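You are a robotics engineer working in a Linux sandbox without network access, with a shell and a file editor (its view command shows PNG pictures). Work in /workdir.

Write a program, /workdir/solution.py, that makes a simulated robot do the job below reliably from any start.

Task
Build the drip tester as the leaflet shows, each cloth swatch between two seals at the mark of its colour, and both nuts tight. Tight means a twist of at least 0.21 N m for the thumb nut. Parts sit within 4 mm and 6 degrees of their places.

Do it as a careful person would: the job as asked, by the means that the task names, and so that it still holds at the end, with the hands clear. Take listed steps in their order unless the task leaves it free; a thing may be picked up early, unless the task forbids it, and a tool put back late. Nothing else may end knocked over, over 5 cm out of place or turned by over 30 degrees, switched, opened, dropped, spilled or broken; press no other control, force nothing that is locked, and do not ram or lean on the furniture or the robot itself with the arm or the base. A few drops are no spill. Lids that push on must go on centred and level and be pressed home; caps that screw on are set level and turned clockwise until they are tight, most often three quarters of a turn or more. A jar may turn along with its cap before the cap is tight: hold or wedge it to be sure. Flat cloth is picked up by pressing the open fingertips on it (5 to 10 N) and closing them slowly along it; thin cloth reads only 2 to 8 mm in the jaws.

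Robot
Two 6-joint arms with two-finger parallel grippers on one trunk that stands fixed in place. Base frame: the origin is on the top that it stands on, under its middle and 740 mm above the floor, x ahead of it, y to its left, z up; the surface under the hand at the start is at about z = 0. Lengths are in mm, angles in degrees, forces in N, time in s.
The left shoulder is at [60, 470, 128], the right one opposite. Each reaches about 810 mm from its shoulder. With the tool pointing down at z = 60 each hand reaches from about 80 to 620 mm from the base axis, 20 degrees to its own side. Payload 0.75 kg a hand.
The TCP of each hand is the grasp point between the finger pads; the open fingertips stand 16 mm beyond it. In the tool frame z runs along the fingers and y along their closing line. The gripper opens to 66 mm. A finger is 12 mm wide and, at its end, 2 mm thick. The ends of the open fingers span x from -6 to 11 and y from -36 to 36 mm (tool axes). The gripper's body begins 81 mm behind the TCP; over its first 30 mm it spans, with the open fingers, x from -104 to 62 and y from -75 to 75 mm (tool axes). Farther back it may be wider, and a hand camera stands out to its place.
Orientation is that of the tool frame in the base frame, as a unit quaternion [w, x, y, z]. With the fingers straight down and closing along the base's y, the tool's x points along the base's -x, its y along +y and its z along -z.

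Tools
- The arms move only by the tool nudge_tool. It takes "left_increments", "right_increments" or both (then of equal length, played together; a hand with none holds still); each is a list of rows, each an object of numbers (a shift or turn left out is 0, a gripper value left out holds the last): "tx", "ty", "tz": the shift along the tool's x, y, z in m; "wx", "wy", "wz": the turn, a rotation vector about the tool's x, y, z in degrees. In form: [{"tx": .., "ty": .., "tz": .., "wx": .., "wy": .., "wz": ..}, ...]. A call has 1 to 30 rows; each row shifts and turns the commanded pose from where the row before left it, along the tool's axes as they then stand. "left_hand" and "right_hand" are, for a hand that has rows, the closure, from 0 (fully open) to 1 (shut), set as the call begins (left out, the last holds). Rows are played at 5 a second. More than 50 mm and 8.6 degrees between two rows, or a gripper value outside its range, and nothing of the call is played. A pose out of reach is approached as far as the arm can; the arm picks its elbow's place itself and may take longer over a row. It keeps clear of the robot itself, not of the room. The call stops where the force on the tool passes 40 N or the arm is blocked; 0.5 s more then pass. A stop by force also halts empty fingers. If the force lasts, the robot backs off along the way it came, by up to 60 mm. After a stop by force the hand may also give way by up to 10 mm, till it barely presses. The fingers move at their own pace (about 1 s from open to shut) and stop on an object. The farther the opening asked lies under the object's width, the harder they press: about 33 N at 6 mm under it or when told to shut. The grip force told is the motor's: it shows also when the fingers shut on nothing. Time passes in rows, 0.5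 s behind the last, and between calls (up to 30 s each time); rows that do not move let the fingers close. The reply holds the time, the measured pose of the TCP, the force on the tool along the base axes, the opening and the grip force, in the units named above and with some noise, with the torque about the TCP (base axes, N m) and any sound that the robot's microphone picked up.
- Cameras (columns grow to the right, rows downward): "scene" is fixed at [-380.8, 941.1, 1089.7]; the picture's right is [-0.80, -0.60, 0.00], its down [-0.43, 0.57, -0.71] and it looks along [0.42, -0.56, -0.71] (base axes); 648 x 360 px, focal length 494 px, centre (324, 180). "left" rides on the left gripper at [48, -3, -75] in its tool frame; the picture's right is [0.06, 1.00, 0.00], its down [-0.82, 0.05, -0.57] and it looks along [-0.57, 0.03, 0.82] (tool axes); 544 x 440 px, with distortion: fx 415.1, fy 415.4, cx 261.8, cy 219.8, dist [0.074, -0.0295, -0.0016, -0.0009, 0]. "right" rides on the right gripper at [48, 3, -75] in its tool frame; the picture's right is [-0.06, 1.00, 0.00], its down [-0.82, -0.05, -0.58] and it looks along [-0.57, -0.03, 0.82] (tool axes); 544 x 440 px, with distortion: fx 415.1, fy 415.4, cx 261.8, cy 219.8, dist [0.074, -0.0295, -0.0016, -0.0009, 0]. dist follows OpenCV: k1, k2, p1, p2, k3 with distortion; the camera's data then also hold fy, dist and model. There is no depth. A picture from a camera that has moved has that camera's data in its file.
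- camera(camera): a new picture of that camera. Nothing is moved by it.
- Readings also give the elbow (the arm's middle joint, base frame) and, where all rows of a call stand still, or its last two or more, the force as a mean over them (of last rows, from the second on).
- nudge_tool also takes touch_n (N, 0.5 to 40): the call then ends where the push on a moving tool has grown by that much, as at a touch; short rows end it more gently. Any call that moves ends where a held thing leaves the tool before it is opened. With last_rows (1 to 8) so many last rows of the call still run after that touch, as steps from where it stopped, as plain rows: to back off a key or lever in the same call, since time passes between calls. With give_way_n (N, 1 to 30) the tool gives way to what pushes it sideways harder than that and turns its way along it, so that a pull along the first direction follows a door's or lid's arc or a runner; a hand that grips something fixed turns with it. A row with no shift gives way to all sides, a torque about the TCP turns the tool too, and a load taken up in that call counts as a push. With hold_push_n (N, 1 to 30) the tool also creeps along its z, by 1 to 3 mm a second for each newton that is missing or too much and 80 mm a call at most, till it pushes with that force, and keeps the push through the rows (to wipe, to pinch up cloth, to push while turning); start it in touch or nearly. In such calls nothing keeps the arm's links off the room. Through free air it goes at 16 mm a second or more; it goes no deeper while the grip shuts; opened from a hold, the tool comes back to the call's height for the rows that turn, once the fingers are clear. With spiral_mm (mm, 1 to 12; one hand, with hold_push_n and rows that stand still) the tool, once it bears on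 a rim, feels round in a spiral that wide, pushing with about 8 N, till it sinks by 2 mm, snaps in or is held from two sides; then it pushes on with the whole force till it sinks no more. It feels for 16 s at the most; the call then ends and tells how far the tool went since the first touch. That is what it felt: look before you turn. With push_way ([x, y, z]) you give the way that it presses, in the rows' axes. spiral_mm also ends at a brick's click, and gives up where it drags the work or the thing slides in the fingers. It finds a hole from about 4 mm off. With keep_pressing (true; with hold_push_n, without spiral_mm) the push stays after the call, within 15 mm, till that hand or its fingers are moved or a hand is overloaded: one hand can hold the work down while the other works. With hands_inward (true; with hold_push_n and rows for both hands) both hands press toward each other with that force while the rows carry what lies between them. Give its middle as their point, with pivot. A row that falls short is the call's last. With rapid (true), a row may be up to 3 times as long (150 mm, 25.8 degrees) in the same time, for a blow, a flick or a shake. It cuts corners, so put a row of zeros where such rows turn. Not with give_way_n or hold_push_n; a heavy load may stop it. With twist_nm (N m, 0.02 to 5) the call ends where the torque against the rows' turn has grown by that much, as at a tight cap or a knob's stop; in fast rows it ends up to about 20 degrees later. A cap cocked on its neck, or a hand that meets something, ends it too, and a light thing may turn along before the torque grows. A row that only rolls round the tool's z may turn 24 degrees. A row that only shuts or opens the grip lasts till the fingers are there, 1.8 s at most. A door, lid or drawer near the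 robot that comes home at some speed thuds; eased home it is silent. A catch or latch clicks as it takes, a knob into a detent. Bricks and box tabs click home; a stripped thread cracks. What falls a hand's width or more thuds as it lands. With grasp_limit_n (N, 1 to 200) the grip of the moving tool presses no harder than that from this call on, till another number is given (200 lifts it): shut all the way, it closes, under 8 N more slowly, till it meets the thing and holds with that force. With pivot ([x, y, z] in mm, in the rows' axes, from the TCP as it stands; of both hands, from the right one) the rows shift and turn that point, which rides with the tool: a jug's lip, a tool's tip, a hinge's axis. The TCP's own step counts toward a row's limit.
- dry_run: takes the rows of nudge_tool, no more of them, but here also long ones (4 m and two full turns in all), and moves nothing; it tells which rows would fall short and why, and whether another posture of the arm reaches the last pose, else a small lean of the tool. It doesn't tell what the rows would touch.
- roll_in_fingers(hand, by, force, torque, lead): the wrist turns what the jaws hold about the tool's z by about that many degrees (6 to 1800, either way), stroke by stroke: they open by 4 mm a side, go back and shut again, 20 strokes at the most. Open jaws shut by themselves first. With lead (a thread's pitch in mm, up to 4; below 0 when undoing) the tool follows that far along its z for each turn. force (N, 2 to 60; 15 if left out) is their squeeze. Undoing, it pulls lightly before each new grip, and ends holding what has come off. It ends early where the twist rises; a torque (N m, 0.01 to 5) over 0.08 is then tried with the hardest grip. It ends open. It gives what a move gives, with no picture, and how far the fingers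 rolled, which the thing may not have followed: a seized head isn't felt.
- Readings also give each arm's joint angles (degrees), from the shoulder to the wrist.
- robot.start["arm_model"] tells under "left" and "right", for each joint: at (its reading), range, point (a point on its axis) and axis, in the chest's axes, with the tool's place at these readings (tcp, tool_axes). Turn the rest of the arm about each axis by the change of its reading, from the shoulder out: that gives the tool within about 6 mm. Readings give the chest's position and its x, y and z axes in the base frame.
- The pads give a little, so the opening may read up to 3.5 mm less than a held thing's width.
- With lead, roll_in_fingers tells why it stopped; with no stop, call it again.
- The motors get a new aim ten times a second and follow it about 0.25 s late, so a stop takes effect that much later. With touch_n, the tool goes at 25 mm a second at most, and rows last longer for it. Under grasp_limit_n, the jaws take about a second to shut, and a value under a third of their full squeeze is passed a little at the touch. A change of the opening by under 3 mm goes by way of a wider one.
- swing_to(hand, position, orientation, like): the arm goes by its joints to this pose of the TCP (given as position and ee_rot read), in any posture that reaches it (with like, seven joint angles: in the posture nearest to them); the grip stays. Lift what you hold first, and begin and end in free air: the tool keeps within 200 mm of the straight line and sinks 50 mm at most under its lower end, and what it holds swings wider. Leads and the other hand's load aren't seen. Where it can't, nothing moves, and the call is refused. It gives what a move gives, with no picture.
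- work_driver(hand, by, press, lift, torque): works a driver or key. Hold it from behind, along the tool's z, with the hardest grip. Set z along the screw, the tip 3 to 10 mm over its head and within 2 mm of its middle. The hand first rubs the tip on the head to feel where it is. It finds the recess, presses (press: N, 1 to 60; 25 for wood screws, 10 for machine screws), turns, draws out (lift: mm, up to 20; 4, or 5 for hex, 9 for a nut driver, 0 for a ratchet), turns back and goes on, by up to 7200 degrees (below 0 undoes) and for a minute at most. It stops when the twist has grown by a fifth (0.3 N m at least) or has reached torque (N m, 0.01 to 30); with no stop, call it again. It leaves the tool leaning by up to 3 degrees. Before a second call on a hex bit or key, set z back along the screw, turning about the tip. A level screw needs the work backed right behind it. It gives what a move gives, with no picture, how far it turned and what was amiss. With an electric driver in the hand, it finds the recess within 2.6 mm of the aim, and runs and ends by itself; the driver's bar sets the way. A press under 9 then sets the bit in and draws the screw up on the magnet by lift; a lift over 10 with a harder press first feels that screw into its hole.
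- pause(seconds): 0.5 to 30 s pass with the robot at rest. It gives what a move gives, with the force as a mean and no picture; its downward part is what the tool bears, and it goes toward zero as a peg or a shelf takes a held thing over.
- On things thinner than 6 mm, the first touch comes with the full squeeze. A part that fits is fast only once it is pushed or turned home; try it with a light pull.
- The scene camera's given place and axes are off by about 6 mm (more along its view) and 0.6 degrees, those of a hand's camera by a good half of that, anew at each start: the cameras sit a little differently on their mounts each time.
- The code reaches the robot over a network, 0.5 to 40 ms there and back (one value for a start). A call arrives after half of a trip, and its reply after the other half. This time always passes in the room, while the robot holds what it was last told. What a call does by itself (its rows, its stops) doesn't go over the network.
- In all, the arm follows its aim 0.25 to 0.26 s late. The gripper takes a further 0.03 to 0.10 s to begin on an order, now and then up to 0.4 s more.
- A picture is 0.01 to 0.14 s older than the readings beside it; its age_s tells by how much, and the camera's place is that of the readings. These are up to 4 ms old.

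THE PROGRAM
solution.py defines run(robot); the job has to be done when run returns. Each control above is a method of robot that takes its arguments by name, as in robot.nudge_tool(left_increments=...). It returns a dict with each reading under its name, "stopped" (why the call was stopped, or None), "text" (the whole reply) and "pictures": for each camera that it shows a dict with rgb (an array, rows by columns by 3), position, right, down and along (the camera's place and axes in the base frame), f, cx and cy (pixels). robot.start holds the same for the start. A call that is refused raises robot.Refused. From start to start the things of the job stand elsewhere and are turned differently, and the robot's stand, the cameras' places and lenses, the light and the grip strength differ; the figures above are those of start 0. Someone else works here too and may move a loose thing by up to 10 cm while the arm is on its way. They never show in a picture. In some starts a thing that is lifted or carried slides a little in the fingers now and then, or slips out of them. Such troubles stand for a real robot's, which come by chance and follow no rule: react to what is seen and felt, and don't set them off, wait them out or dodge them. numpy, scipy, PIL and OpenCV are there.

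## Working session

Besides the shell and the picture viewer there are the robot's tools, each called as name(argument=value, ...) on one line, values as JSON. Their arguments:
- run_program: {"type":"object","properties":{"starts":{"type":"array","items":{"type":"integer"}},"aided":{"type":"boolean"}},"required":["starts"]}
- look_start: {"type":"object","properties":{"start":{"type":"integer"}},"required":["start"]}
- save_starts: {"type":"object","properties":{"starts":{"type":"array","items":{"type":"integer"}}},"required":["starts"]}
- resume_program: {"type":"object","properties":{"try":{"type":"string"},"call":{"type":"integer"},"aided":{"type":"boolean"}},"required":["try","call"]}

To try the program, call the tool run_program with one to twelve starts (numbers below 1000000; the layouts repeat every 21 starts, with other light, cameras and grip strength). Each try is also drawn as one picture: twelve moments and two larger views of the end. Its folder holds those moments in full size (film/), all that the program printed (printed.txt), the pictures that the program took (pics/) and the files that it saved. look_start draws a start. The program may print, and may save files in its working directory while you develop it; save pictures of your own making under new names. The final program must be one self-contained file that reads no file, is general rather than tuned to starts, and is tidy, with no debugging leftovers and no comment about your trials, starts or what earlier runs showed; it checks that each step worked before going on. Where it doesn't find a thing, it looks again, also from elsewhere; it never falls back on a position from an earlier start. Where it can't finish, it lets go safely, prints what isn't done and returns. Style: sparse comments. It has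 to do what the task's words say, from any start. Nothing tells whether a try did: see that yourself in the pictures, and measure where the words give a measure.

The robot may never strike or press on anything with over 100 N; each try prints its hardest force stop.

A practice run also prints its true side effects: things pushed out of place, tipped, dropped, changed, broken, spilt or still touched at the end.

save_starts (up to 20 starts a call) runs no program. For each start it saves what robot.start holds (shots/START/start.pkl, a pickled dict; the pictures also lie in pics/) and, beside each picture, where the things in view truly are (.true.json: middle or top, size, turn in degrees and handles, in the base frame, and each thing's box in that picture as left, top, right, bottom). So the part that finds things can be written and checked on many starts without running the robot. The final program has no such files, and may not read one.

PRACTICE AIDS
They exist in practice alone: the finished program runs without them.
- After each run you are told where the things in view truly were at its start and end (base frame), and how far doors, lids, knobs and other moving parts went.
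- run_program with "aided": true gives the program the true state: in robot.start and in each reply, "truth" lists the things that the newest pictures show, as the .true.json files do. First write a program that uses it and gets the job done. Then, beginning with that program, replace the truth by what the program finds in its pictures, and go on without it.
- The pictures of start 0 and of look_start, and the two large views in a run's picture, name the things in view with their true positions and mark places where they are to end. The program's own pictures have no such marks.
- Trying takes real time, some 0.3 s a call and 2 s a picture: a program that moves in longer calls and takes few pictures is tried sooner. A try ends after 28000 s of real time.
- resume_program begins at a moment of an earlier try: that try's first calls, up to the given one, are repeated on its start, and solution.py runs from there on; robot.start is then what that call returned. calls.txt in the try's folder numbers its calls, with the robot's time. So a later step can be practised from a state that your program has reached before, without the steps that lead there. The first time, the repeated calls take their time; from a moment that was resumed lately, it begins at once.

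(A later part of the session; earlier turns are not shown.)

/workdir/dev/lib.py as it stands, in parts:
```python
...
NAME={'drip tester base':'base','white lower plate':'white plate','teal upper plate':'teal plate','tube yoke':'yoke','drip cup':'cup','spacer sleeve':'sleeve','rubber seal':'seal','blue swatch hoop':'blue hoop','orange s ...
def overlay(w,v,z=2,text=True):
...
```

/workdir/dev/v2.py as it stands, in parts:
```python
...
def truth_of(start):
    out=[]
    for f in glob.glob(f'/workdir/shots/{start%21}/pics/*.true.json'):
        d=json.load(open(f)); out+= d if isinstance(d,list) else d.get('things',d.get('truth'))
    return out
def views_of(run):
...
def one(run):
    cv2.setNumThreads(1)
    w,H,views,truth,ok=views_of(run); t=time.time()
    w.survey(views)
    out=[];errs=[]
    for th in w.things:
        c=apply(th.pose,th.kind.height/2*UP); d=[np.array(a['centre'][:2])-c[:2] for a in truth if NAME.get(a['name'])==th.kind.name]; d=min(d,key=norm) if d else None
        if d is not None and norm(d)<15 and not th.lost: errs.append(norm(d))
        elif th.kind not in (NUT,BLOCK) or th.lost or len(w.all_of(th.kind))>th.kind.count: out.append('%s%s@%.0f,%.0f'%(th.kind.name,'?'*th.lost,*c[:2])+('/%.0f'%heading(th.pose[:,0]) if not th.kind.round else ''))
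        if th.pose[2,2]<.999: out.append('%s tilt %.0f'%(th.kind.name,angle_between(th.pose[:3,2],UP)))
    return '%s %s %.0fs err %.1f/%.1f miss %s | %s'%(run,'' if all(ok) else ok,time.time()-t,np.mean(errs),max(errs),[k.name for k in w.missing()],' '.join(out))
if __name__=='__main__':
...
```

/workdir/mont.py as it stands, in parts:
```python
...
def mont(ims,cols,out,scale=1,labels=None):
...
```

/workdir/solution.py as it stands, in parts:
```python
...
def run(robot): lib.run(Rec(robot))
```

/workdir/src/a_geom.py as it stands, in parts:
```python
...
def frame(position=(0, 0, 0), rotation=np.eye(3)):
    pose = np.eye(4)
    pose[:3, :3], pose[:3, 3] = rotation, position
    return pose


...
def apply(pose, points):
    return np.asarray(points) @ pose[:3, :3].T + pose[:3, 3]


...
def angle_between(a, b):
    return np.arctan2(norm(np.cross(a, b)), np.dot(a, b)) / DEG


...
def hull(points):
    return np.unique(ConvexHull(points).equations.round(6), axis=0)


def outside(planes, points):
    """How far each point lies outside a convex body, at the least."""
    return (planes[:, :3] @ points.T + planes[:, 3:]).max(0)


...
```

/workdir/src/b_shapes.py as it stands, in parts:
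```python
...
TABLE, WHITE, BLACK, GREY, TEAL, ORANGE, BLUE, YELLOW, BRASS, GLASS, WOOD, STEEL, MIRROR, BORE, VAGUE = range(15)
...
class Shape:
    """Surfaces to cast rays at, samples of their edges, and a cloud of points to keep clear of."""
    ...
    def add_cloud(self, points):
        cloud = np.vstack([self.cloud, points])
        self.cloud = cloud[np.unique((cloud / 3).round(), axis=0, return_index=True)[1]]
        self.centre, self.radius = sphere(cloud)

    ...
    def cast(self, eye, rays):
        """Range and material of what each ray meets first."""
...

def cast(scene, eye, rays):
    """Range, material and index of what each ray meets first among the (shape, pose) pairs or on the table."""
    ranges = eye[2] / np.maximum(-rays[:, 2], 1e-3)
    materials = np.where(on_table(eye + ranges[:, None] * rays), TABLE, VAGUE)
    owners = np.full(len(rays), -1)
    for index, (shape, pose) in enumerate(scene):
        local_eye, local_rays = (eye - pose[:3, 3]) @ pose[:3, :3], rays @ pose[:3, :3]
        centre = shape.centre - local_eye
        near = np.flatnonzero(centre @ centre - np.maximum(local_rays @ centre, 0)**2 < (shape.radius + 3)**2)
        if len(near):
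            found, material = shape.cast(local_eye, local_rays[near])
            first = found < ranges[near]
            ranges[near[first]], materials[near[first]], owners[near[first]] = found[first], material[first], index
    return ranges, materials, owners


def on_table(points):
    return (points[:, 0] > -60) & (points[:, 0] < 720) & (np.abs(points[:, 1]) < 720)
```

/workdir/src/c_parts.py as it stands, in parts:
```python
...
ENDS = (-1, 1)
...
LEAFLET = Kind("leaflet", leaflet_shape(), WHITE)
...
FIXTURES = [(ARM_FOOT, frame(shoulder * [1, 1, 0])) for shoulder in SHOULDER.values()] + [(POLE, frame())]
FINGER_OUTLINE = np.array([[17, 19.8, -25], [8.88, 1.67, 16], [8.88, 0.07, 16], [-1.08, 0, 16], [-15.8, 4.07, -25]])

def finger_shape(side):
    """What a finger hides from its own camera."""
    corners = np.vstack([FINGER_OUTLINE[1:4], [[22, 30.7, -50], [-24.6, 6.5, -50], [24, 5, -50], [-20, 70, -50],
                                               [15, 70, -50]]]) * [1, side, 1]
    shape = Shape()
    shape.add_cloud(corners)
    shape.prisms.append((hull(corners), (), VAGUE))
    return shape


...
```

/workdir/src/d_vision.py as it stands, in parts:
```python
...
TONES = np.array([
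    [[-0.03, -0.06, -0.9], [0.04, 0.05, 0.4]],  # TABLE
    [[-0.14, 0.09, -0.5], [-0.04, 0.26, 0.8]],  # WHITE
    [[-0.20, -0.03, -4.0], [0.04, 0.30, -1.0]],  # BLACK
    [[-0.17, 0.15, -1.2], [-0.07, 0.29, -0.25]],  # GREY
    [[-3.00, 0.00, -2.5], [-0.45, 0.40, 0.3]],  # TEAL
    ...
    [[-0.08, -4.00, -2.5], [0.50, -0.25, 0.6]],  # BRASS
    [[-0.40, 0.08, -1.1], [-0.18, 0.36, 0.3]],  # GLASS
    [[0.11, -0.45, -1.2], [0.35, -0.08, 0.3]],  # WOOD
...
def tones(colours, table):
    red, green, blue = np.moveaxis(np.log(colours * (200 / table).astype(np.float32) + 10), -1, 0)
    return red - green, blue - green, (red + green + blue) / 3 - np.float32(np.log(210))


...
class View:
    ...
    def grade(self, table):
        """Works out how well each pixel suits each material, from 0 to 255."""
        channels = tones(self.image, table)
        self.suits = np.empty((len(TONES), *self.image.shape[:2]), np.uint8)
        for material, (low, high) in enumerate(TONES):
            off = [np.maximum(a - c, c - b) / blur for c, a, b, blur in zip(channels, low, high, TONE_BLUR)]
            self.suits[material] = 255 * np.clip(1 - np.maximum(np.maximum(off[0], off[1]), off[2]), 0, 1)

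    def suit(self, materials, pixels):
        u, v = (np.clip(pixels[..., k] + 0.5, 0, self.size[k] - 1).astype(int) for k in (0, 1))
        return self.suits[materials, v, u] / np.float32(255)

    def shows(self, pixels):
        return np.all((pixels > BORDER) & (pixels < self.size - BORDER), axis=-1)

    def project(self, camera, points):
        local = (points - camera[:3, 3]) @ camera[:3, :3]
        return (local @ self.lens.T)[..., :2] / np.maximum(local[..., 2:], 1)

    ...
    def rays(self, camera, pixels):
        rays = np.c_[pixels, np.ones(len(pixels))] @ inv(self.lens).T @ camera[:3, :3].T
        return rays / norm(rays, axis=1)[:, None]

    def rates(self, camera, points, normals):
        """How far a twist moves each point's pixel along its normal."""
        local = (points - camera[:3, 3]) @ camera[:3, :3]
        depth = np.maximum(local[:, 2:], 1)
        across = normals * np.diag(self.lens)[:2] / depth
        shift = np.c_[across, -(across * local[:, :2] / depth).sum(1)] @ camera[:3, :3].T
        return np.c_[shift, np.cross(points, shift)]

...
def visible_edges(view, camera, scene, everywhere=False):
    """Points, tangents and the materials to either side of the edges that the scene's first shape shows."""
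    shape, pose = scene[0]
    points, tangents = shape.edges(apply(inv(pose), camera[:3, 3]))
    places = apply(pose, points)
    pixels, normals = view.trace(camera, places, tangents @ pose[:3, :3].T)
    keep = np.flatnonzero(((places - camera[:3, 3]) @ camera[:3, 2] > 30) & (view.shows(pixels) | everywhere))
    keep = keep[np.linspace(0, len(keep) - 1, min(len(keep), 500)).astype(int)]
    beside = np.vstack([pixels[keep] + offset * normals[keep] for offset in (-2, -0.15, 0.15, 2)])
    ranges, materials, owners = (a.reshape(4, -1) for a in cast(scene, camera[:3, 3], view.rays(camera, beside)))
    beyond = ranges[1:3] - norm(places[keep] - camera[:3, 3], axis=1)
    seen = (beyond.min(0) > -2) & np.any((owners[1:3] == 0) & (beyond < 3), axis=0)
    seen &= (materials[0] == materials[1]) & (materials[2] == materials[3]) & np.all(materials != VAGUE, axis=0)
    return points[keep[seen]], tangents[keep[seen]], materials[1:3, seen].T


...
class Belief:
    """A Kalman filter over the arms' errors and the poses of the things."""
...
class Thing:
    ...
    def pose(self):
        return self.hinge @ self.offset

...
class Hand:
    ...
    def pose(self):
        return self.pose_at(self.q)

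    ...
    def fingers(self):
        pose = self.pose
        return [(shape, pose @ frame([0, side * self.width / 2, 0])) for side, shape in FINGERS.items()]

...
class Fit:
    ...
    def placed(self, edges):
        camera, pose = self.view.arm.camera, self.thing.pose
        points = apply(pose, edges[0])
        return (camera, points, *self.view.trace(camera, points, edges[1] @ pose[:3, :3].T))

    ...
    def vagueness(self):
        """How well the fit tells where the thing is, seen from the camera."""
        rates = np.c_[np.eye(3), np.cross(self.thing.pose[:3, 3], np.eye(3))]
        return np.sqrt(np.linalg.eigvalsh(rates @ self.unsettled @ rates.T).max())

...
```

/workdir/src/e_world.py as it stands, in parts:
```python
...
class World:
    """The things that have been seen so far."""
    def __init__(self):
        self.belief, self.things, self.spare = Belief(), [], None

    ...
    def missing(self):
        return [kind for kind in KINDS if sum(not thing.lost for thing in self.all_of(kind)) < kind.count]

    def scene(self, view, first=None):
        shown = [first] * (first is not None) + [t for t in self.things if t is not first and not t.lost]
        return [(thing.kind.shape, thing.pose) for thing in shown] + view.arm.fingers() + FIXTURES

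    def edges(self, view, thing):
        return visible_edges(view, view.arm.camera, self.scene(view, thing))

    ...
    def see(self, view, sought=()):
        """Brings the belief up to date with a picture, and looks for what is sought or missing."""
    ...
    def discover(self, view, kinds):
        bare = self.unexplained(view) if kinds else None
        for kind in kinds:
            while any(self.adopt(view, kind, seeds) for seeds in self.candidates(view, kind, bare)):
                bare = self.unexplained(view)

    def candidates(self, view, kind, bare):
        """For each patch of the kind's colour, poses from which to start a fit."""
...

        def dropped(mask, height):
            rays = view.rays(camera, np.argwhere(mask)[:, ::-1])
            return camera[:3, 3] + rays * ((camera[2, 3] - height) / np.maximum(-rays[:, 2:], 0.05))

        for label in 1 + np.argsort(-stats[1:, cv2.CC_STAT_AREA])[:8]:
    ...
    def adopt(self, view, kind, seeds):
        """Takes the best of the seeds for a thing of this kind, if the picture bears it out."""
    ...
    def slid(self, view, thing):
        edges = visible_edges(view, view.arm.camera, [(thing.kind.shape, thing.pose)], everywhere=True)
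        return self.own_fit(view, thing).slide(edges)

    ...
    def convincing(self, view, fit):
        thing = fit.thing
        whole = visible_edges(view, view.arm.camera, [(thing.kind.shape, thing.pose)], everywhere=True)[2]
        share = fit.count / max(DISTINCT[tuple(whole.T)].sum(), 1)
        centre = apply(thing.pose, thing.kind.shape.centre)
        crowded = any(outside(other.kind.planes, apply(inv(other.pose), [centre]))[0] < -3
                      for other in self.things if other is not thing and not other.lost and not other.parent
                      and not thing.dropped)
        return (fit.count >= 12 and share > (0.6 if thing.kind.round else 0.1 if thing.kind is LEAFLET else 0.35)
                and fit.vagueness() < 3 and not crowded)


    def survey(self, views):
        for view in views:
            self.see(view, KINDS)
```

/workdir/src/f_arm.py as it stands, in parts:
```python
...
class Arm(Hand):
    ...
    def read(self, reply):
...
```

View /workdir/tmp/m.png

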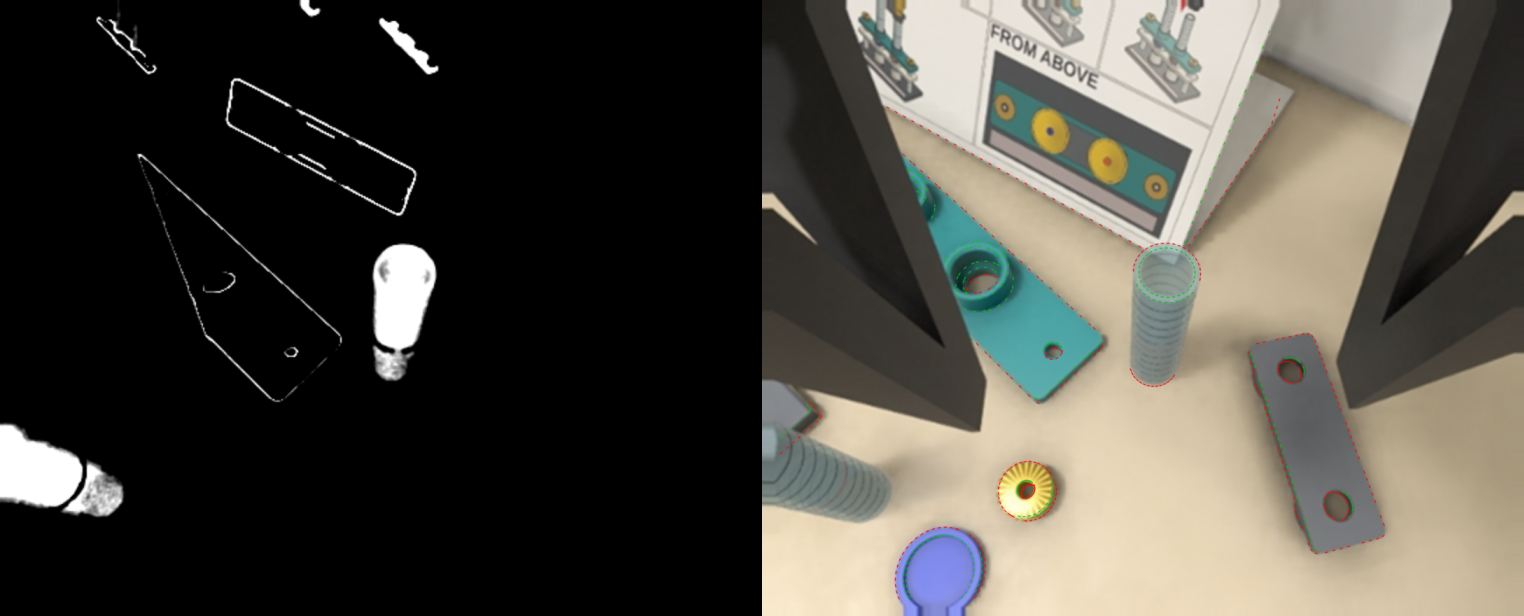

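```bash
cd /workdir/dev; python - <<'E'
import re
p='../src/d_vision.py'; s=open(p).read()
s=s.replace("seen = (beyond.min(0) > -2) & np.any((owners[1:3] == 0) & (beyond < 3), axis=0)","seen = (beyond.max(0) > -1.5) & np.any((owners[1:3] == 0) & (beyond > -12) & (beyond < 3), axis=0)")
s=s.replace("[[-0.03, -0.06, -0.9], [0.04, 0.05, 0.4]],  # TABLE","[[-0.03, -0.06, -1.2], [0.04, 0.05, 0.4]],  # TABLE")
s=s.replace("[[-0.40, 0.08, -1.1], [-0.18, 0.36, 0.3]],  # GLASS","[[-0.40, 0.08, -1.1], [-0.15, 0.36, 0.3]],  # GLASS")
open(p,'w').write(s)
E
cat > v4.py <<'E'
# tone statistics per material from well fitted things
from v2 import *
def stats(run):
    cv2.setNumThreads(1)
    w,H,views,truth,ok=views_of(run); out=[]
    for v in views:
        w.see(v,KINDS)
        good=[t for t in w.things if not t.lost]
        sc=w.scene(v); C=v.arm.camera
        px=np.mgrid[1:v.size[0]:3,1:v.size[1]:3].T; sh=px.shape[:2]; px=px.reshape(-1,2)
        r,m,o=cast(sc,C[:3,3],v.rays(C,px.astype(float)))
        T=np.dstack(tones(v.image,v.arm.table))[px[:,1],px[:,0]]
        for i,t in enumerate(good):
            if (t.agreement or 0)<.7 or t.kind is LEAFLET or not on_table(t.pose[None,:3,3]*1.1)[0]: continue
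            for mat in np.unique(m[o==i]):
                k=cv2.erode(((m==mat)&(o==i)).reshape(sh).astype(np.uint8),np.ones((3,3))).ravel()>0
                k&=v.shows(px)
                if k.any(): out.append((t.kind.name,mat,T[k]))
                k2=cv2.dilate((o==i).reshape(sh).astype(np.uint8),np.ones((5,5))).ravel()>0
                k2&=(cv2.erode((m==TABLE).reshape(sh).astype(np.uint8),np.ones((3,3))).ravel()>0)&v.shows(px)
            if (o==i).any() and k2.any(): out.append(('near',TABLE,T[k2]))
    return out
if __name__=='__main__':
    with mp.Pool(2) as p: out=sum(p.map(stats,sys.argv[1:]),[])
    for key in sorted({o[:2] for o in out},key=lambda k:k[1]):
        T=np.vstack([o[2] for o in out if o[:2]==key]); P=np.percentile(T,[2,10,50,90,98],axis=0)
        print('%-12s %2d %6d'%(*key,len(T)),*['|'+' '.join('%5.2f'%x for x in P[:,c]) for c in range(3)])
E
export OMP_NUM_THREADS=1 OPENBLAS_NUM_THREADS=1; python v4.py 8_{0,1,2,3,4,5,6,7,8,9,10,11}
```

```text
near          0  65070 |-0.02 -0.01  0.00  0.01  0.02 |-0.04 -0.03 -0.00  0.02  0.03 |-0.71 -0.43 -0.10  0.04  0.09
white plate   1  52024 |-0.11 -0.09 -0.08 -0.06 -0.04 | 0.11  0.12  0.16  0.18  0.22 |-0.27 -0.09  0.25  0.37  0.44
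base          1   8821 |-0.15 -0.12 -0.09 -0.06 -0.04 | 0.15  0.15  0.18  0.22  0.24 |-0.03  0.17  0.31  0.41  0.43
cup           1   9322 |-0.10 -0.08 -0.07 -0.05 -0.03 | 0.06  0.09  0.13  0.16  0.19 |-0.53 -0.29 -0.01  0.25  0.37
seal          2   5686 |-0.10 -0.09 -0.07 -0.06 -0.03 | 0.11  0.16  0.18  0.20  0.21 |-1.61 -1.37 -1.09 -0.90 -0.83
base          3  98154 |-0.13 -0.13 -0.12 -0.11 -0.10 | 0.20  0.21  0.22  0.23  0.24 |-0.94 -0.71 -0.51 -0.32 -0.21
yoke          3  12130 |-0.13 -0.12 -0.11 -0.10 -0.10 | 0.19  0.20  0.22  0.23  0.23 |-0.79 -0.66 -0.44 -0.27 -0.21
teal plate    4  41361 |-1.39 -1.14 -0.95 -0.77 -0.64 | 0.14  0.17  0.20  0.21  0.21 |-1.57 -1.22 -0.60 -0.42 -0.32
base          5   1285 | 0.39  0.46  0.59  0.76  0.78 |-0.62 -0.55 -0.35 -0.20 -0.18 |-0.62 -0.51 -0.28 -0.18 -0.14
orange hoop   5   4937 | 0.46  0.53  0.69  0.81  0.87 |-0.82 -0.67 -0.38 -0.15 -0.11 |-0.91 -0.67 -0.43 -0.21 -0.14
base          6   1297 |-0.38 -0.36 -0.31 -0.25 -0.24 | 0.96  0.99  1.09  1.18  1.20 |-0.69 -0.64 -0.44 -0.29 -0.23
blue hoop     6   3366 |-0.49 -0.44 -0.32 -0.19 -0.17 | 0.78  0.85  1.12  1.24  1.29 |-1.06 -0.88 -0.66 -0.33 -0.16
funnel        7   4293 | 0.07  0.10  0.18  0.22  0.25 |-2.53 -2.32 -1.83 -1.03 -0.69 |-1.61 -1.45 -1.03 -0.38 -0.14
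nut           8   2495 |-0.01  0.07  0.16  0.22  0.34 |-1.48 -0.95 -0.82 -0.46 -0.16 |-1.66 -0.94 -0.59 -0.15  0.13
tube          9   8205 |-0.29 -0.28 -0.23 -0.18 -0.13 | 0.10  0.13  0.18  0.21  0.22 |-0.67 -0.58 -0.43 -0.26 -0.14
wooden block 10  10994 | 0.01  0.12  0.16  0.20  0.27 |-0.43 -0.31 -0.24 -0.18 -0.03 |-1.24 -0.71 -0.27 -0.07 -0.01
sleeve       11     65 |-0.12 -0.12 -0.09 -0.04 -0.04 | 0.15  0.16  0.19  0.22  0.23 |-0.20  0.07  0.29  0.41  0.42
base         12   1635 |-0.13 -0.10 -0.07 -0.01  0.02 | 0.01  0.04  0.15  0.20  0.22 |-1.04 -0.82 -0.42 -0.04  0.30
sleeve       12   1394 |-0.01 -0.00  0.00  0.02  0.02 |-0.06 -0.04 -0.02 -0.01  0.01 |-0.52 -0.39 -0.19 -0.09 -0.05
sleeve       13     99 |-0.09 -0.08 -0.05 -0.03  0.04 |-0.20  0.07  0.11  0.18  0.20 |-1.62 -1.11 -0.67 -0.45 -0.35
```

```bash
cd /workdir/dev; python - <<'E'
p='../src/d_vision.py'; s=open(p).read()
s=s.replace("[[-0.14, 0.09, -0.5], [-0.04, 0.26, 0.8]],  # WHITE","[[-0.14, 0.08, -0.5], [-0.04, 0.26, 0.8]],  # WHITE")
s=s.replace("[[-0.20, -0.03, -4.0], [0.04, 0.30, -1.0]],  # BLACK","[[-0.20, -0.03, -4.0], [0.04, 0.30, -0.88]],  # BLACK")
s=s.replace("[[-0.17, 0.15, -1.2], [-0.07, 0.29, -0.25]],  # GREY","[[-0.15, 0.17, -1.0], [-0.08, 0.27, -0.22]],  # GREY")
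open(p,'w').write(s)
p='../src/b_shapes.py'; s=open(p).read()
a=s.index("def cast(scene")
s=s[:a]+'''def cast(scene, eye, rays):
    """Range, material and index of what each ray meets first among the (shape, pose) pairs."""
    ranges, materials, owners = np.full(len(rays), np.inf), np.full(len(rays), VAGUE), np.full(len(rays), -1)
    for index, (shape, pose) in enumerate(scene):
        local_eye, local_rays = (eye - pose[:3, 3]) @ pose[:3, :3], rays @ pose[:3, :3]
        centre = shape.centre - local_eye
        near = np.flatnonzero(centre @ centre - np.maximum(local_rays @ centre, 0)**2 < (shape.radius + 3)**2)
        if len(near):
            found, material = shape.cast(local_eye, local_rays[near])
            first = found < ranges[near]
            ranges[near[first]], materials[near[first]], owners[near[first]] = found[first], material[first], index
    return ranges, materials, owners


def convex(corners, material):
    """A body that hides what is behind it but has no edges to fit."""
    shape = Shape()
    shape.add_cloud(corners)
    shape.prisms.append((hull(corners), (), material))
    return shape
'''
open(p,'w').write(s)
p='../src/c_parts.py'; s=open(p).read()
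a=s.index("def finger_shape"); b=s.index("MOUNT =")
s=s[:a].rstrip()+'''
FINGER_ROOT = [[22, 30.7, -50], [-24.6, 6.5, -50], [24, 5, -50], [-20, 70, -50], [15, 70, -50]]
FINGERS = {side: convex(np.vstack([FINGER_OUTLINE[1:4], FINGER_ROOT]) * [1, side, 1], VAGUE) for side in ENDS}
'''+s[b:]
open(p,'w').write(s)
p='../src/e_world.py'; s=open(p).read()
s=s.replace("self.belief, self.things, self.spare = Belief(), [], None","self.belief, self.things, self.spare, self.table = Belief(), [], None, None")
s=s.replace("+ view.arm.fingers() + FIXTURES","+ view.arm.fingers() + FIXTURES + [(self.table, frame())]")
s=s.replace("[(thing.kind.shape, thing.pose)], everywhere=True)","[(thing.kind.shape, thing.pose), (self.table, frame())], everywhere=True)")
a=s.index("    def survey(self")
s=s[:a]+'''    def on_table(self, points, margin):
        return outside(self.table.prisms[0][0], np.atleast_2d(points) * [1, 1, 0] - 100 * UP).max() < -margin

    def survey(self, views):
        """Finds the table's outline, then what is on it."""
        corners = []
        for view in views:
            view.arm.q = view.q
            view.grade(view.arm.table)
            bare = cv2.erode((view.suits[TABLE] > 240).astype(np.uint8), np.ones((5, 5)))
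            _, labels, stats, _ = cv2.connectedComponentsWithStats(bare)
            pixels = np.argwhere((bare > 0) & (stats[labels, cv2.CC_STAT_AREA] > 8000))[::7, ::-1]
            spots = view.dropped(pixels, 0)
            corners.append(spots[norm(spots - view.arm.camera[:3, 3], axis=1) < 700])
            view.suits = None
        outline = cv2.boxPoints(cv2.minAreaRect(np.vstack(corners)[:, :2].astype(np.float32)))
        self.table = convex(np.array([[x, y, z] for x, y in outline for z in (-200, -0.05)]), TABLE)
        for view in views + views[::-1]:
            self.see(view)
'''
s=s.replace('''        def dropped(mask, height):
            rays = view.rays(camera, np.argwhere(mask)[:, ::-1])
            return camera[:3, 3] + rays * ((camera[2, 3] - height) / np.maximum(-rays[:, 2:], 0.05))
''','''        def dropped(mask, height):
            return view.dropped(np.argwhere(mask)[:, ::-1], height)
''')
s=s.replace('''        return (fit.count >= 12 and share''','''        placed = self.on_table(thing.pose[:3, 3], 25) and (thing.kind is not LEAFLET or thing.pose[0, 1] > 0.8)
        return (placed and fit.count >= 12 and share''')
s=s.replace("            while any(self.adopt(view, kind, seeds) for seeds in self.candidates(view, kind, bare)):","            while kind in self.missing() and any(self.adopt(view, kind, s) for s in self.candidates(view, kind, bare)):")
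open(p,'w').write(s)
p='../src/d_vision.py'; s=open(p).read()
s=s.replace('''    def rates(self, camera''','''    def dropped(self, pixels, height):
        """Where the pixels' rays meet a level plane."""
        camera = self.arm.camera
        rays = self.rays(camera, pixels)
        return camera[:3, 3] + rays * ((camera[2, 3] - height) / np.maximum(-rays[:, 2:], 0.05))

    def rates(self, camera''')
open(p,'w').write(s)
p='v2.py'; s=open(p).read()
s=s.replace("    w.survey(views)\n","    w.survey(views); truth+=truth_of(int(run.split('_')[1])); tb=w.table.cloud\n")
s=s.replace("return '%s %s %.0fs","return str(tb.min(0)[:2].round())+str(tb.max(0)[:2].round())+'%s %s %.0fs")
open(p,'w').write(s)
E
ls ../shots/0 ../shots/0/pics; head -c 400 ../shots/0/pics/*scene.true.json
export OMP_NUM_THREADS=1 OPENBLAS_NUM_THREADS=1; time python v2.py 8_{0,1,2,3,4,5,6,7,8,9,10,11}
```

```text
../shots/0:
pics
start.pkl

../shots/0/pics:
000_left.json
000_left.png
000_left.true.json
000_right.json
000_right.png
000_right.true.json
000_scene.json
000_scene.png
000_scene.true.json
{"time_s": 0.0, "things": [{"name": "drip tester base", "centre": [292.0, 78.0, 63.0], "size": [260.0, 116.0, 127.0], "yaw": -98.0, "tilt": 0, "foot_top_z": [0.0, 127.0], "box": [275, 134, 360, 212]}, {"name": "white lower plate", "centre": [418.0, 230.0, 17.0], "size": [248.0, 56.0, 34.0], "yaw": -90.0, "tilt": 0, "foot_top_z": [0.0, 34.0], "box": [220, 171, 279, 220]}, {"name": "teal upper plate[ -83. -594.][799. 806.]8_0  9s err 6.3/11.1 miss ['wooden block', 'funnel'] | leaflet@531,38/-88 wooden block?@411,453/-89 funnel tilt 75 tube@471,-198
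[-106. -589.][767. 764.]8_1  11s err 5.1/9.4 miss ['funnel', 'tube', 'seal'] | leaflet@486,148/-94
[-104. -711.][780. 666.]8_2 [np.True_, np.False_] 8s err 2.6/3.9 miss [] | leaflet@502,-113/-96 funnel@117,219 tube@408,-362
[ -73. -668.][758. 652.]8_3  9s err 3.6/5.8 miss ['yoke', 'funnel', 'tube'] | leaflet@536,7/-91 funnel@224,513
[ -77. -712.][747. 594.]8_4  11s err 4.9/6.6 miss ['wooden block', 'funnel', 'seal'] | leaflet@529,-88/-94 wooden block?@424,314/90
[ -80. -695.][769. 644.]8_5  11s err 2.3/4.7 miss ['funnel'] | leaflet@534,57/-89 tube@315,-223
[ -64. -682.][785. 658.]8_6  7s err 5.3/9.6 miss [] | funnel tilt 76 leaflet@503,-41/-88 funnel@547,321 funnel tilt 3
[ -97. -548.][712. 785.]8_7  14s err 7.9/12.2 miss ['white plate', 'wooden block', 'funnel', 'tube', 'sleeve'] | leaflet@353,379/-86
[ -42. -615.][775. 789.]8_8  11s err 1.2/2.6 miss ['wooden block', 'cup', 'orange hoop'] | leaflet@498,96/-85 wooden block?@419,448/-90 funnel tilt 4 funnel@500,557 cup@76,303
[-108. -766.][790. 583.]8_9  9s err 2.9/5.9 miss ['funnel'] | leaflet@533,-59/-91 tube@396,-407
[ -45. -639.][753. 726.]8_10  10s err 3.1/5.5 miss ['wooden block', 'funnel', 'tube', 'cup'] | leaflet@487,168/-94 wooden block?@417,400/-89 funnel@208,400
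[ -95. -704.][779. 640.]8_11  11s err 4.7/8.6 miss ['funnel', 'tube', 'cup', 'seal', 'nut', 'sleeve'] | leaflet@525,2/-92 sleeve?@713,211
real	1m8.449s
user	2m6.054s
sys	0m0.688s
```

```bash
cd /workdir/dev; cat > v5.py <<'E'
# python v5.py RUN... : why are true things missed; crops -> tmp/m.png
from v2 import *
def one(run):
    cv2.setNumThreads(1)
    w,H,views,truth,ok=views_of(run); truth+=truth_of(int(run.split('_')[1])); log=[]; ims=[]; txt=[]
    sl,co=World.slid,World.convincing
    def slid(s,v,t):
        r=sl(s,v,t); log.append((v.k,t.kind,apply(t.pose,t.kind.height/2*UP),'s%.2f'%r,None,r-1)); return r
    def conv(s,v,f):
        r=co(s,v,f); t=f.thing; c=apply(t.pose,t.kind.height/2*UP)
        add=t not in s.things; s.things+=[t]*add; im=overlay(s,v,2,False); s.things=s.things[:len(s.things)-add]
        u=(v.size-v.project(v.arm.camera,c))*2; R=110 if t.kind.round else 220
        im=cv2.resize(cv2.getRectSubPix(im,(2*R,2*R),tuple(u.tolist())),(300,300))
        log.append((v.k,t.kind,c,'%s a%.2f n%d v%.1f t%.0f'%('ok' if r else 'NO',f.agreement,f.count,f.vagueness(),angle_between(t.pose[:3,2],UP)),im,f.agreement)); return r
    World.slid,World.convincing=slid,conv
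    w.survey(views); World.slid,World.convincing=sl,co; done=[]
    for a in truth:
        n=NAME.get(a['name']); c=np.array(a['centre'])
        if not n or any(n==m and norm(c-d)<12 for m,d in done): continue
        done.append((n,c))
        if any(t.kind.name==n and not t.lost and norm(apply(t.pose,t.kind.height/2*UP)[:2]-c[:2])<16 for t in w.things): continue
        tr=[l for l in log if l[1].name==n and norm(l[2][:2]-c[:2])<30]
        best={}
        for l in tr:
            if l[0] not in best or l[5]>best[l[0]][5]: best[l[0]]=l
        vis=[]
        for v in views:
            v.arm.q=v.q; u=v.project(v.arm.camera,c)
            if v.shows(u) and cast(v.arm.fingers(),v.arm.camera[:3,3],v.rays(v.arm.camera,u[None]))[2][0]<0: vis.append((norm(u-v.size/2),v,u))
        txt.append('%s %s %s vis %s: %s'%(run,n,c,[v.k for _,v,_ in vis],[(k,l[3]) for k,l in best.items()]))
        l=max(best.values(),key=lambda l:l[5]) if best else None
        if l and l[4] is not None: im=l[4]; k=l[0]
        elif vis:
            _,v,u=min(vis,key=lambda x:x[0]); k=v.k; im=cv2.resize(cv2.getRectSubPix(overlay(w,v,2,False),(300,300),tuple(((v.size-u)*2).tolist())),(300,300))
        else: continue
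        ims.append((im,'%s %d %s'%(run,k,n)))
    return txt,ims
if __name__=='__main__':
    with mp.Pool(2) as p: R=p.map(one,sys.argv[1:])
    for t,_ in R: print(*t,sep='\n') if t else 0
    ims=sum((i for _,i in R),[])
    if ims: mont([i for i,_ in ims],6,'/workdir/tmp/m.png',1,[l for _,l in ims])
E
export OMP_NUM_THREADS=1 OPENBLAS_NUM_THREADS=1; python v5.py 8_{0,1,2,3,4,5,6,7,8,9,10,11}
```

```text
8_1 tube [  45. -262.   60.] vis [37]: [(6, 'NO a1.00 n36 v0.3 t0'), (37, 'ok a0.48 n61 v1.0 t0')]
8_1 funnel [225. 335.  28.] vis [18, 20]: [(18, 'ok a0.54 n68 v1.5 t2'), (20, 'ok a0.63 n43 v1.9 t2')]
8_1 seal [313. 352.   4.] vis [18]: [(16, 'NO a0.44 n9 v7.3 t0'), (18, 'ok a0.62 n84 v0.2 t0')]
8_3 yoke [ 360. -477.    9.] vis [33, 35]: [(33, 'ok a0.61 n82 v0.3 t0'), (35, 'ok a0.63 n60 v0.3 t0')]
8_3 tube [ 167. -305.   60.] vis [35, 37]: [(35, 'ok a0.62 n65 v0.2 t0'), (37, 'ok a0.62 n100 v0.2 t0')]
8_3 funnel [247. 285.  28.] vis [18, 20]: [(18, 'ok a0.70 n43 v1.9 t3'), (20, 'ok a0.58 n38 v2.2 t3')]
8_4 seal [291.  95.   4.] vis [6, 8, 20, 23, 25]: [(10, 'NO a0.88 n17 v0.3 t0'), (20, 's0.30'), (23, 'ok a0.46 n80 v0.3 t0'), (25, 'ok a0.51 n70 v0.3 t0')]
8_4 funnel [275. 101.  36.] vis [6, 8, 20, 23, 25]: [(6, 'ok a0.67 n49 v1.5 t2'), (8, 's0.21'), (20, 's0.27'), (23, 'ok a0.64 n81 v2.4 t2'), (25, 's0.31')]
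8_7 white plate [380. 298.  17.] vis [10, 18]: []
8_7 funnel [438. 546.  17.] vis [12, 14, 16]: []
8_7 sleeve [486. 428.  25.] vis [10, 12, 14, 18]: []
8_8 cup [ 48. 127.  18.] vis [20, 23]: [(6, 'NO a0.78 n27 v0.3 t0'), (20, 'ok a0.50 n62 v0.2 t0'), (23, 'ok a0.47 n62 v0.2 t0')]
8_8 orange hoop [ 222. -393.    4.] vis [33, 35, 37]: [(33, 'ok a0.67 n39 v0.2 t0'), (35, 'ok a0.61 n54 v0.2 t0'), (37, 'ok a0.62 n53 v0.2 t0')]
8_10 funnel [119. 316.  28.] vis [18, 20]: [(18, 's0.25'), (20, 's0.14')]
8_10 cup [ 96. 187.  18.] vis [20, 23]: [(20, 'ok a0.65 n63 v0.2 t0'), (23, 'ok a0.65 n63 v0.3 t0')]
8_10 tube [ 280. -289.   60.] vis [35]: [(8, 's0.28'), (33, 's0.25'), (35, 'ok a0.67 n98 v0.5 t0')]
8_10 tube [ 192. -428.   60.] vis [33, 35]: [(33, 'NO a0.60 n52 v0.3 t0'), (35, 'ok a0.67 n67 v0.2 t0'), (37, 'NO a0.57 n35 v0.4 t0')]
8_11 cup [ 76. 134.  18.] vis [20, 23]: [(20, 's0.29'), (23, 'ok a0.61 n64 v0.3 t0')]
8_11 tube [ 227. -388.   60.] vis [33, 35, 37]: [(33, 'ok a0.59 n100 v0.2 t0'), (35, 'ok a0.51 n98 v0.2 t0'), (37, 'ok a0.36 n70 v0.4 t0')]
8_11 funnel [166. 166.  28.] vis [20, 23]: [(20, 'ok a0.67 n63 v2.0 t1'), (23, 'ok a0.47 n80 v2.6 t2')]
8_11 sleeve [258. 467.  25.] vis [16, 18]: []
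8_11 funnel [328. 330.  36.] vis [18]: [(18, 's0.30')]
8_11 seal [340. 347.   4.] vis [18]: [(18, 'ok a0.52 n83 v0.2 t0'), (20, 'NO a0.97 n32 v0.3 t0')]
```

View /workdir/tmp/m.png

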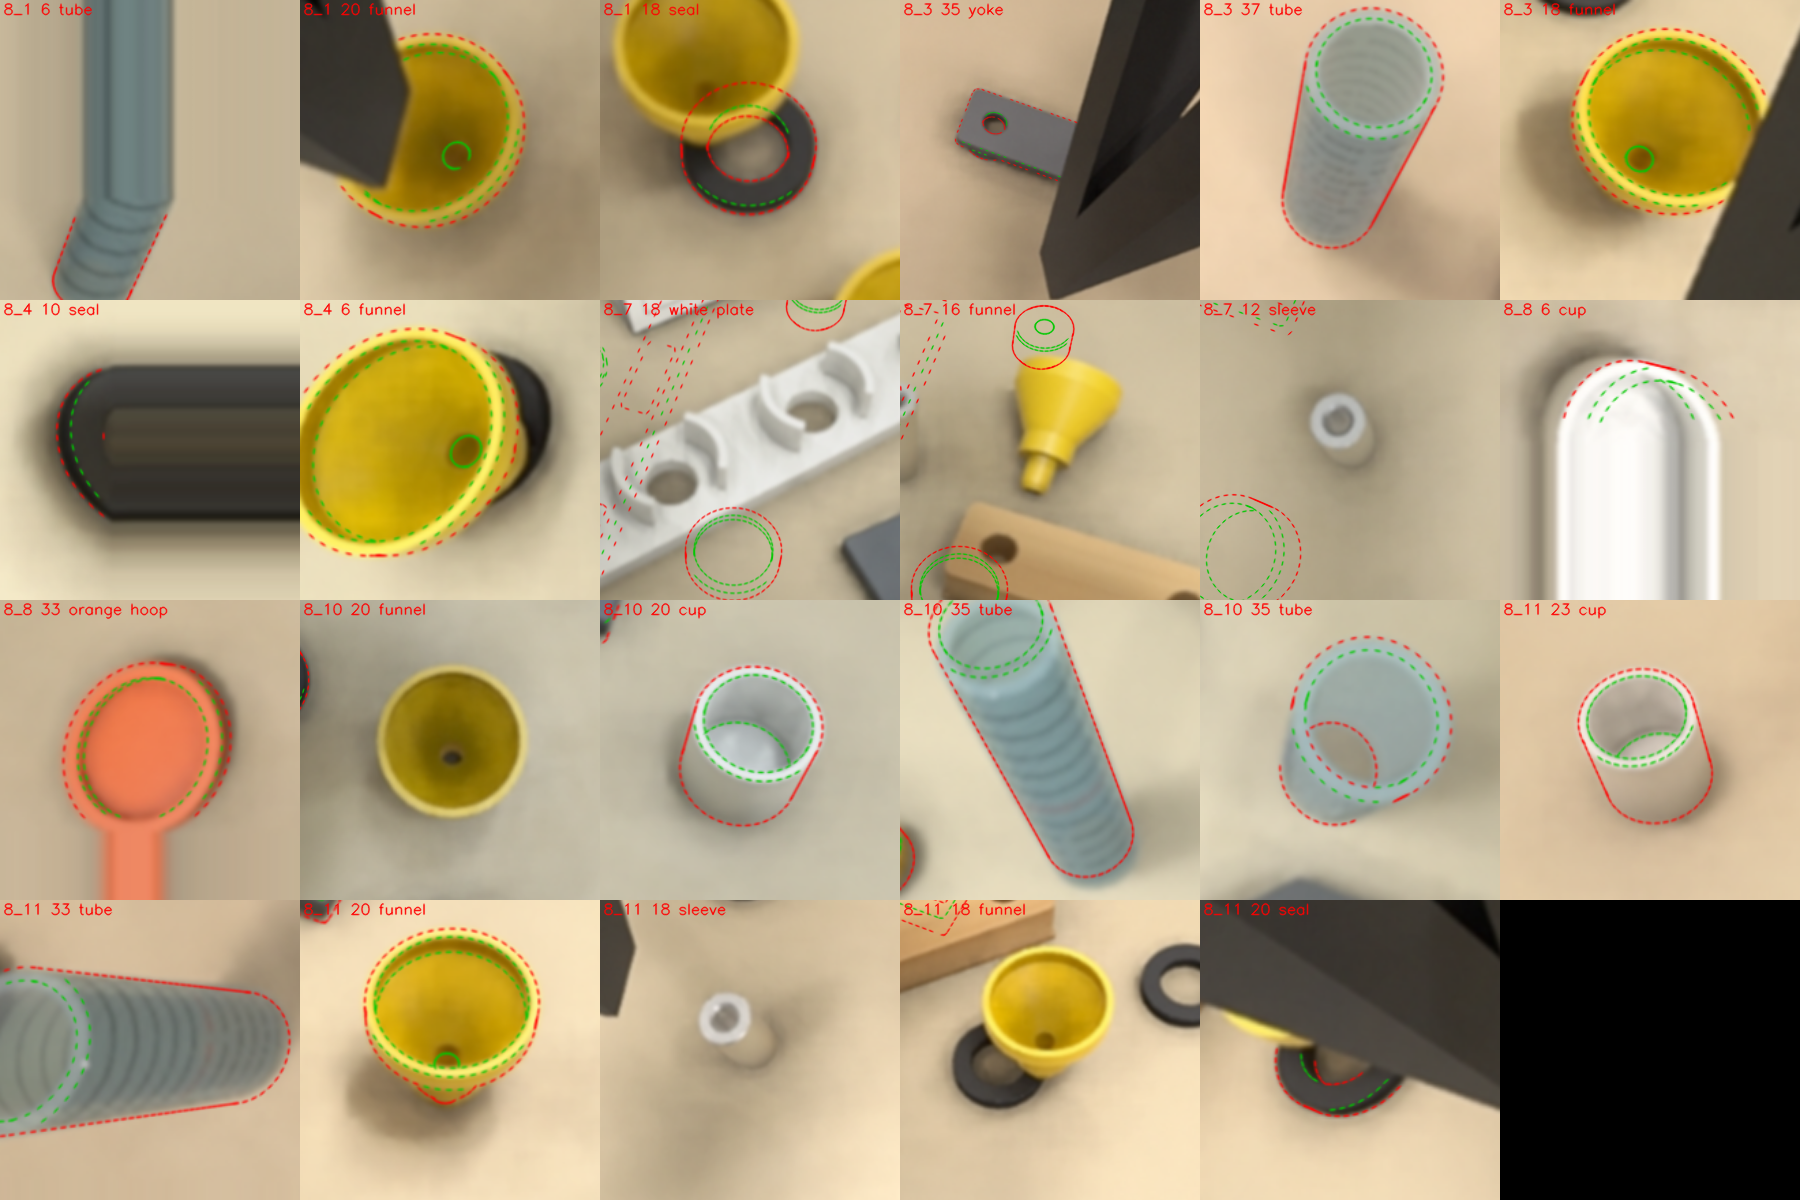

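```bash
cd /workdir/dev; cat > v6.py <<'E'
from v2 import *
def one(run):
    cv2.setNumThreads(1)
    w,H,views,truth,ok=views_of(run); co=World.convincing; out=[]
    def conv(s,v,f):
        r=co(s,v,f); t=f.thing
        if r and f.agreement>.45:
            e=s.edges(v,t); C,P,px,n=f.placed(e); sd=e[2]; k=(sd==TABLE).any(1)&DISTINCT[tuple(sd.T)]
            px,n,sd=px[k],n[k],sd[k]; sg=np.where(sd[:,0]==TABLE,1,-1)[:,None]; m=np.where(sd[:,0]==TABLE,sd[:,1],sd[:,0])
            ds=[1.5,2.5,3.5,4.5,6]
            if k.sum()>10: out.append((t.kind.name,[v.suit(TABLE,px-d*sg*n).mean() for d in ds[::-1]]+[v.suit(m,px+d*sg*n).mean() for d in ds]+[f.agreement]))
        return r
    World.convincing=conv; w.survey(views); World.convincing=co
    return out
if __name__=='__main__':
    with mp.Pool(2) as p: R=sum(p.map(one,sys.argv[1:]),[])
    for n in sorted({r[0] for r in R}):
        A=np.array([r[1] for r in R if r[0]==n]); print('%-12s'%n,np.median(A,0),A[A[:,-1]<np.percentile(A[:,-1],30)].mean(0))
E
export OMP_NUM_THREADS=1 OPENBLAS_NUM_THREADS=1; python v6.py 8_{0,1,2,3,4,5,8,9,10,11} 2>&1 | grep -v Warn
```

```text
base         [0.99 1.   1.   0.98 0.92 0.57 0.69 0.92 0.84 0.82 0.72] [0.99 1.   1.   0.98 0.91 0.38 0.46 0.49 0.64 0.7  0.53]
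blue hoop    [1.   1.   1.   0.95 0.39 0.89 1.   1.   1.   1.   0.88] [0.92 0.92 0.92 0.72 0.24 0.8  0.92 0.93 0.93 0.94 0.68]
cup          [1.   1.   1.   1.   0.97 0.7  0.66 0.69 0.69 0.7  0.65] [0.85 0.8  0.77 0.74 0.71 0.57 0.53 0.47 0.41 0.36 0.49]
funnel       [0.78 0.77 0.74 0.63 0.29 0.97 1.   1.   1.   1.   0.63] [0.71 0.68 0.64 0.55 0.28 0.9  0.98 0.98 0.99 0.99 0.52]
leaflet      [0.95 0.95 0.95 0.94 0.92 0.93 0.93 0.94 0.93 0.93 0.88] [0.85 0.86 0.84 0.79 0.72 0.55 0.57 0.59 0.6  0.61 0.53]
nut          [0.97 0.97 0.95 0.89 0.73 0.9  1.   1.   1.   0.96 0.78] [0.86 0.89 0.88 0.82 0.55 0.93 0.95 0.91 0.9  0.88 0.65]
orange hoop  [1.   1.   1.   0.91 0.38 1.   1.   1.   1.   1.   0.75] [1.   1.   0.93 0.61 0.07 1.   1.   1.   1.   1.   0.61]
seal         [1.   1.   1.   1.   1.   0.9  0.99 1.   1.   1.   1.  ] [0.72 0.73 0.73 0.74 0.74 0.6  0.7  0.75 0.75 0.76 0.7 ]
sleeve       [1.   1.   1.   1.   0.92 1.   1.   1.   1.   1.   1.  ] [0.86 0.79 0.74 0.69 0.62 0.87 0.86 0.84 0.79 0.67 0.66]
teal plate   [0.91 0.91 0.89 0.85 0.46 0.59 0.96 1.   1.   1.   0.84] [0.91 0.91 0.88 0.76 0.43 0.61 0.79 0.83 0.84 0.84 0.63]
tube         [0.99 1.   1.   1.   0.98 0.32 0.59 0.76 0.88 0.95 0.67] [0.95 0.95 0.92 0.89 0.84 0.26 0.47 0.61 0.72 0.83 0.53]
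white plate  [1.   1.   1.   0.99 0.96 0.96 0.98 0.99 1.   1.   0.94] [0.91 0.91 0.91 0.9  0.85 0.95 0.97 0.98 0.99 0.99 0.82]
wooden block [0.86 0.87 0.87 0.86 0.79 0.82 0.9  0.91 0.91 0.92 0.71] [0.74 0.74 0.73 0.68 0.54 0.77 0.85 0.85 0.86 0.87 0.62]
yoke         [0.99 0.96 0.93 0.9  0.85 0.65 0.89 0.98 1.   1.   0.77] [0.94 0.92 0.89 0.87 0.83 0.56 0.77 0.88 0.92 0.94 0.6 ]
```

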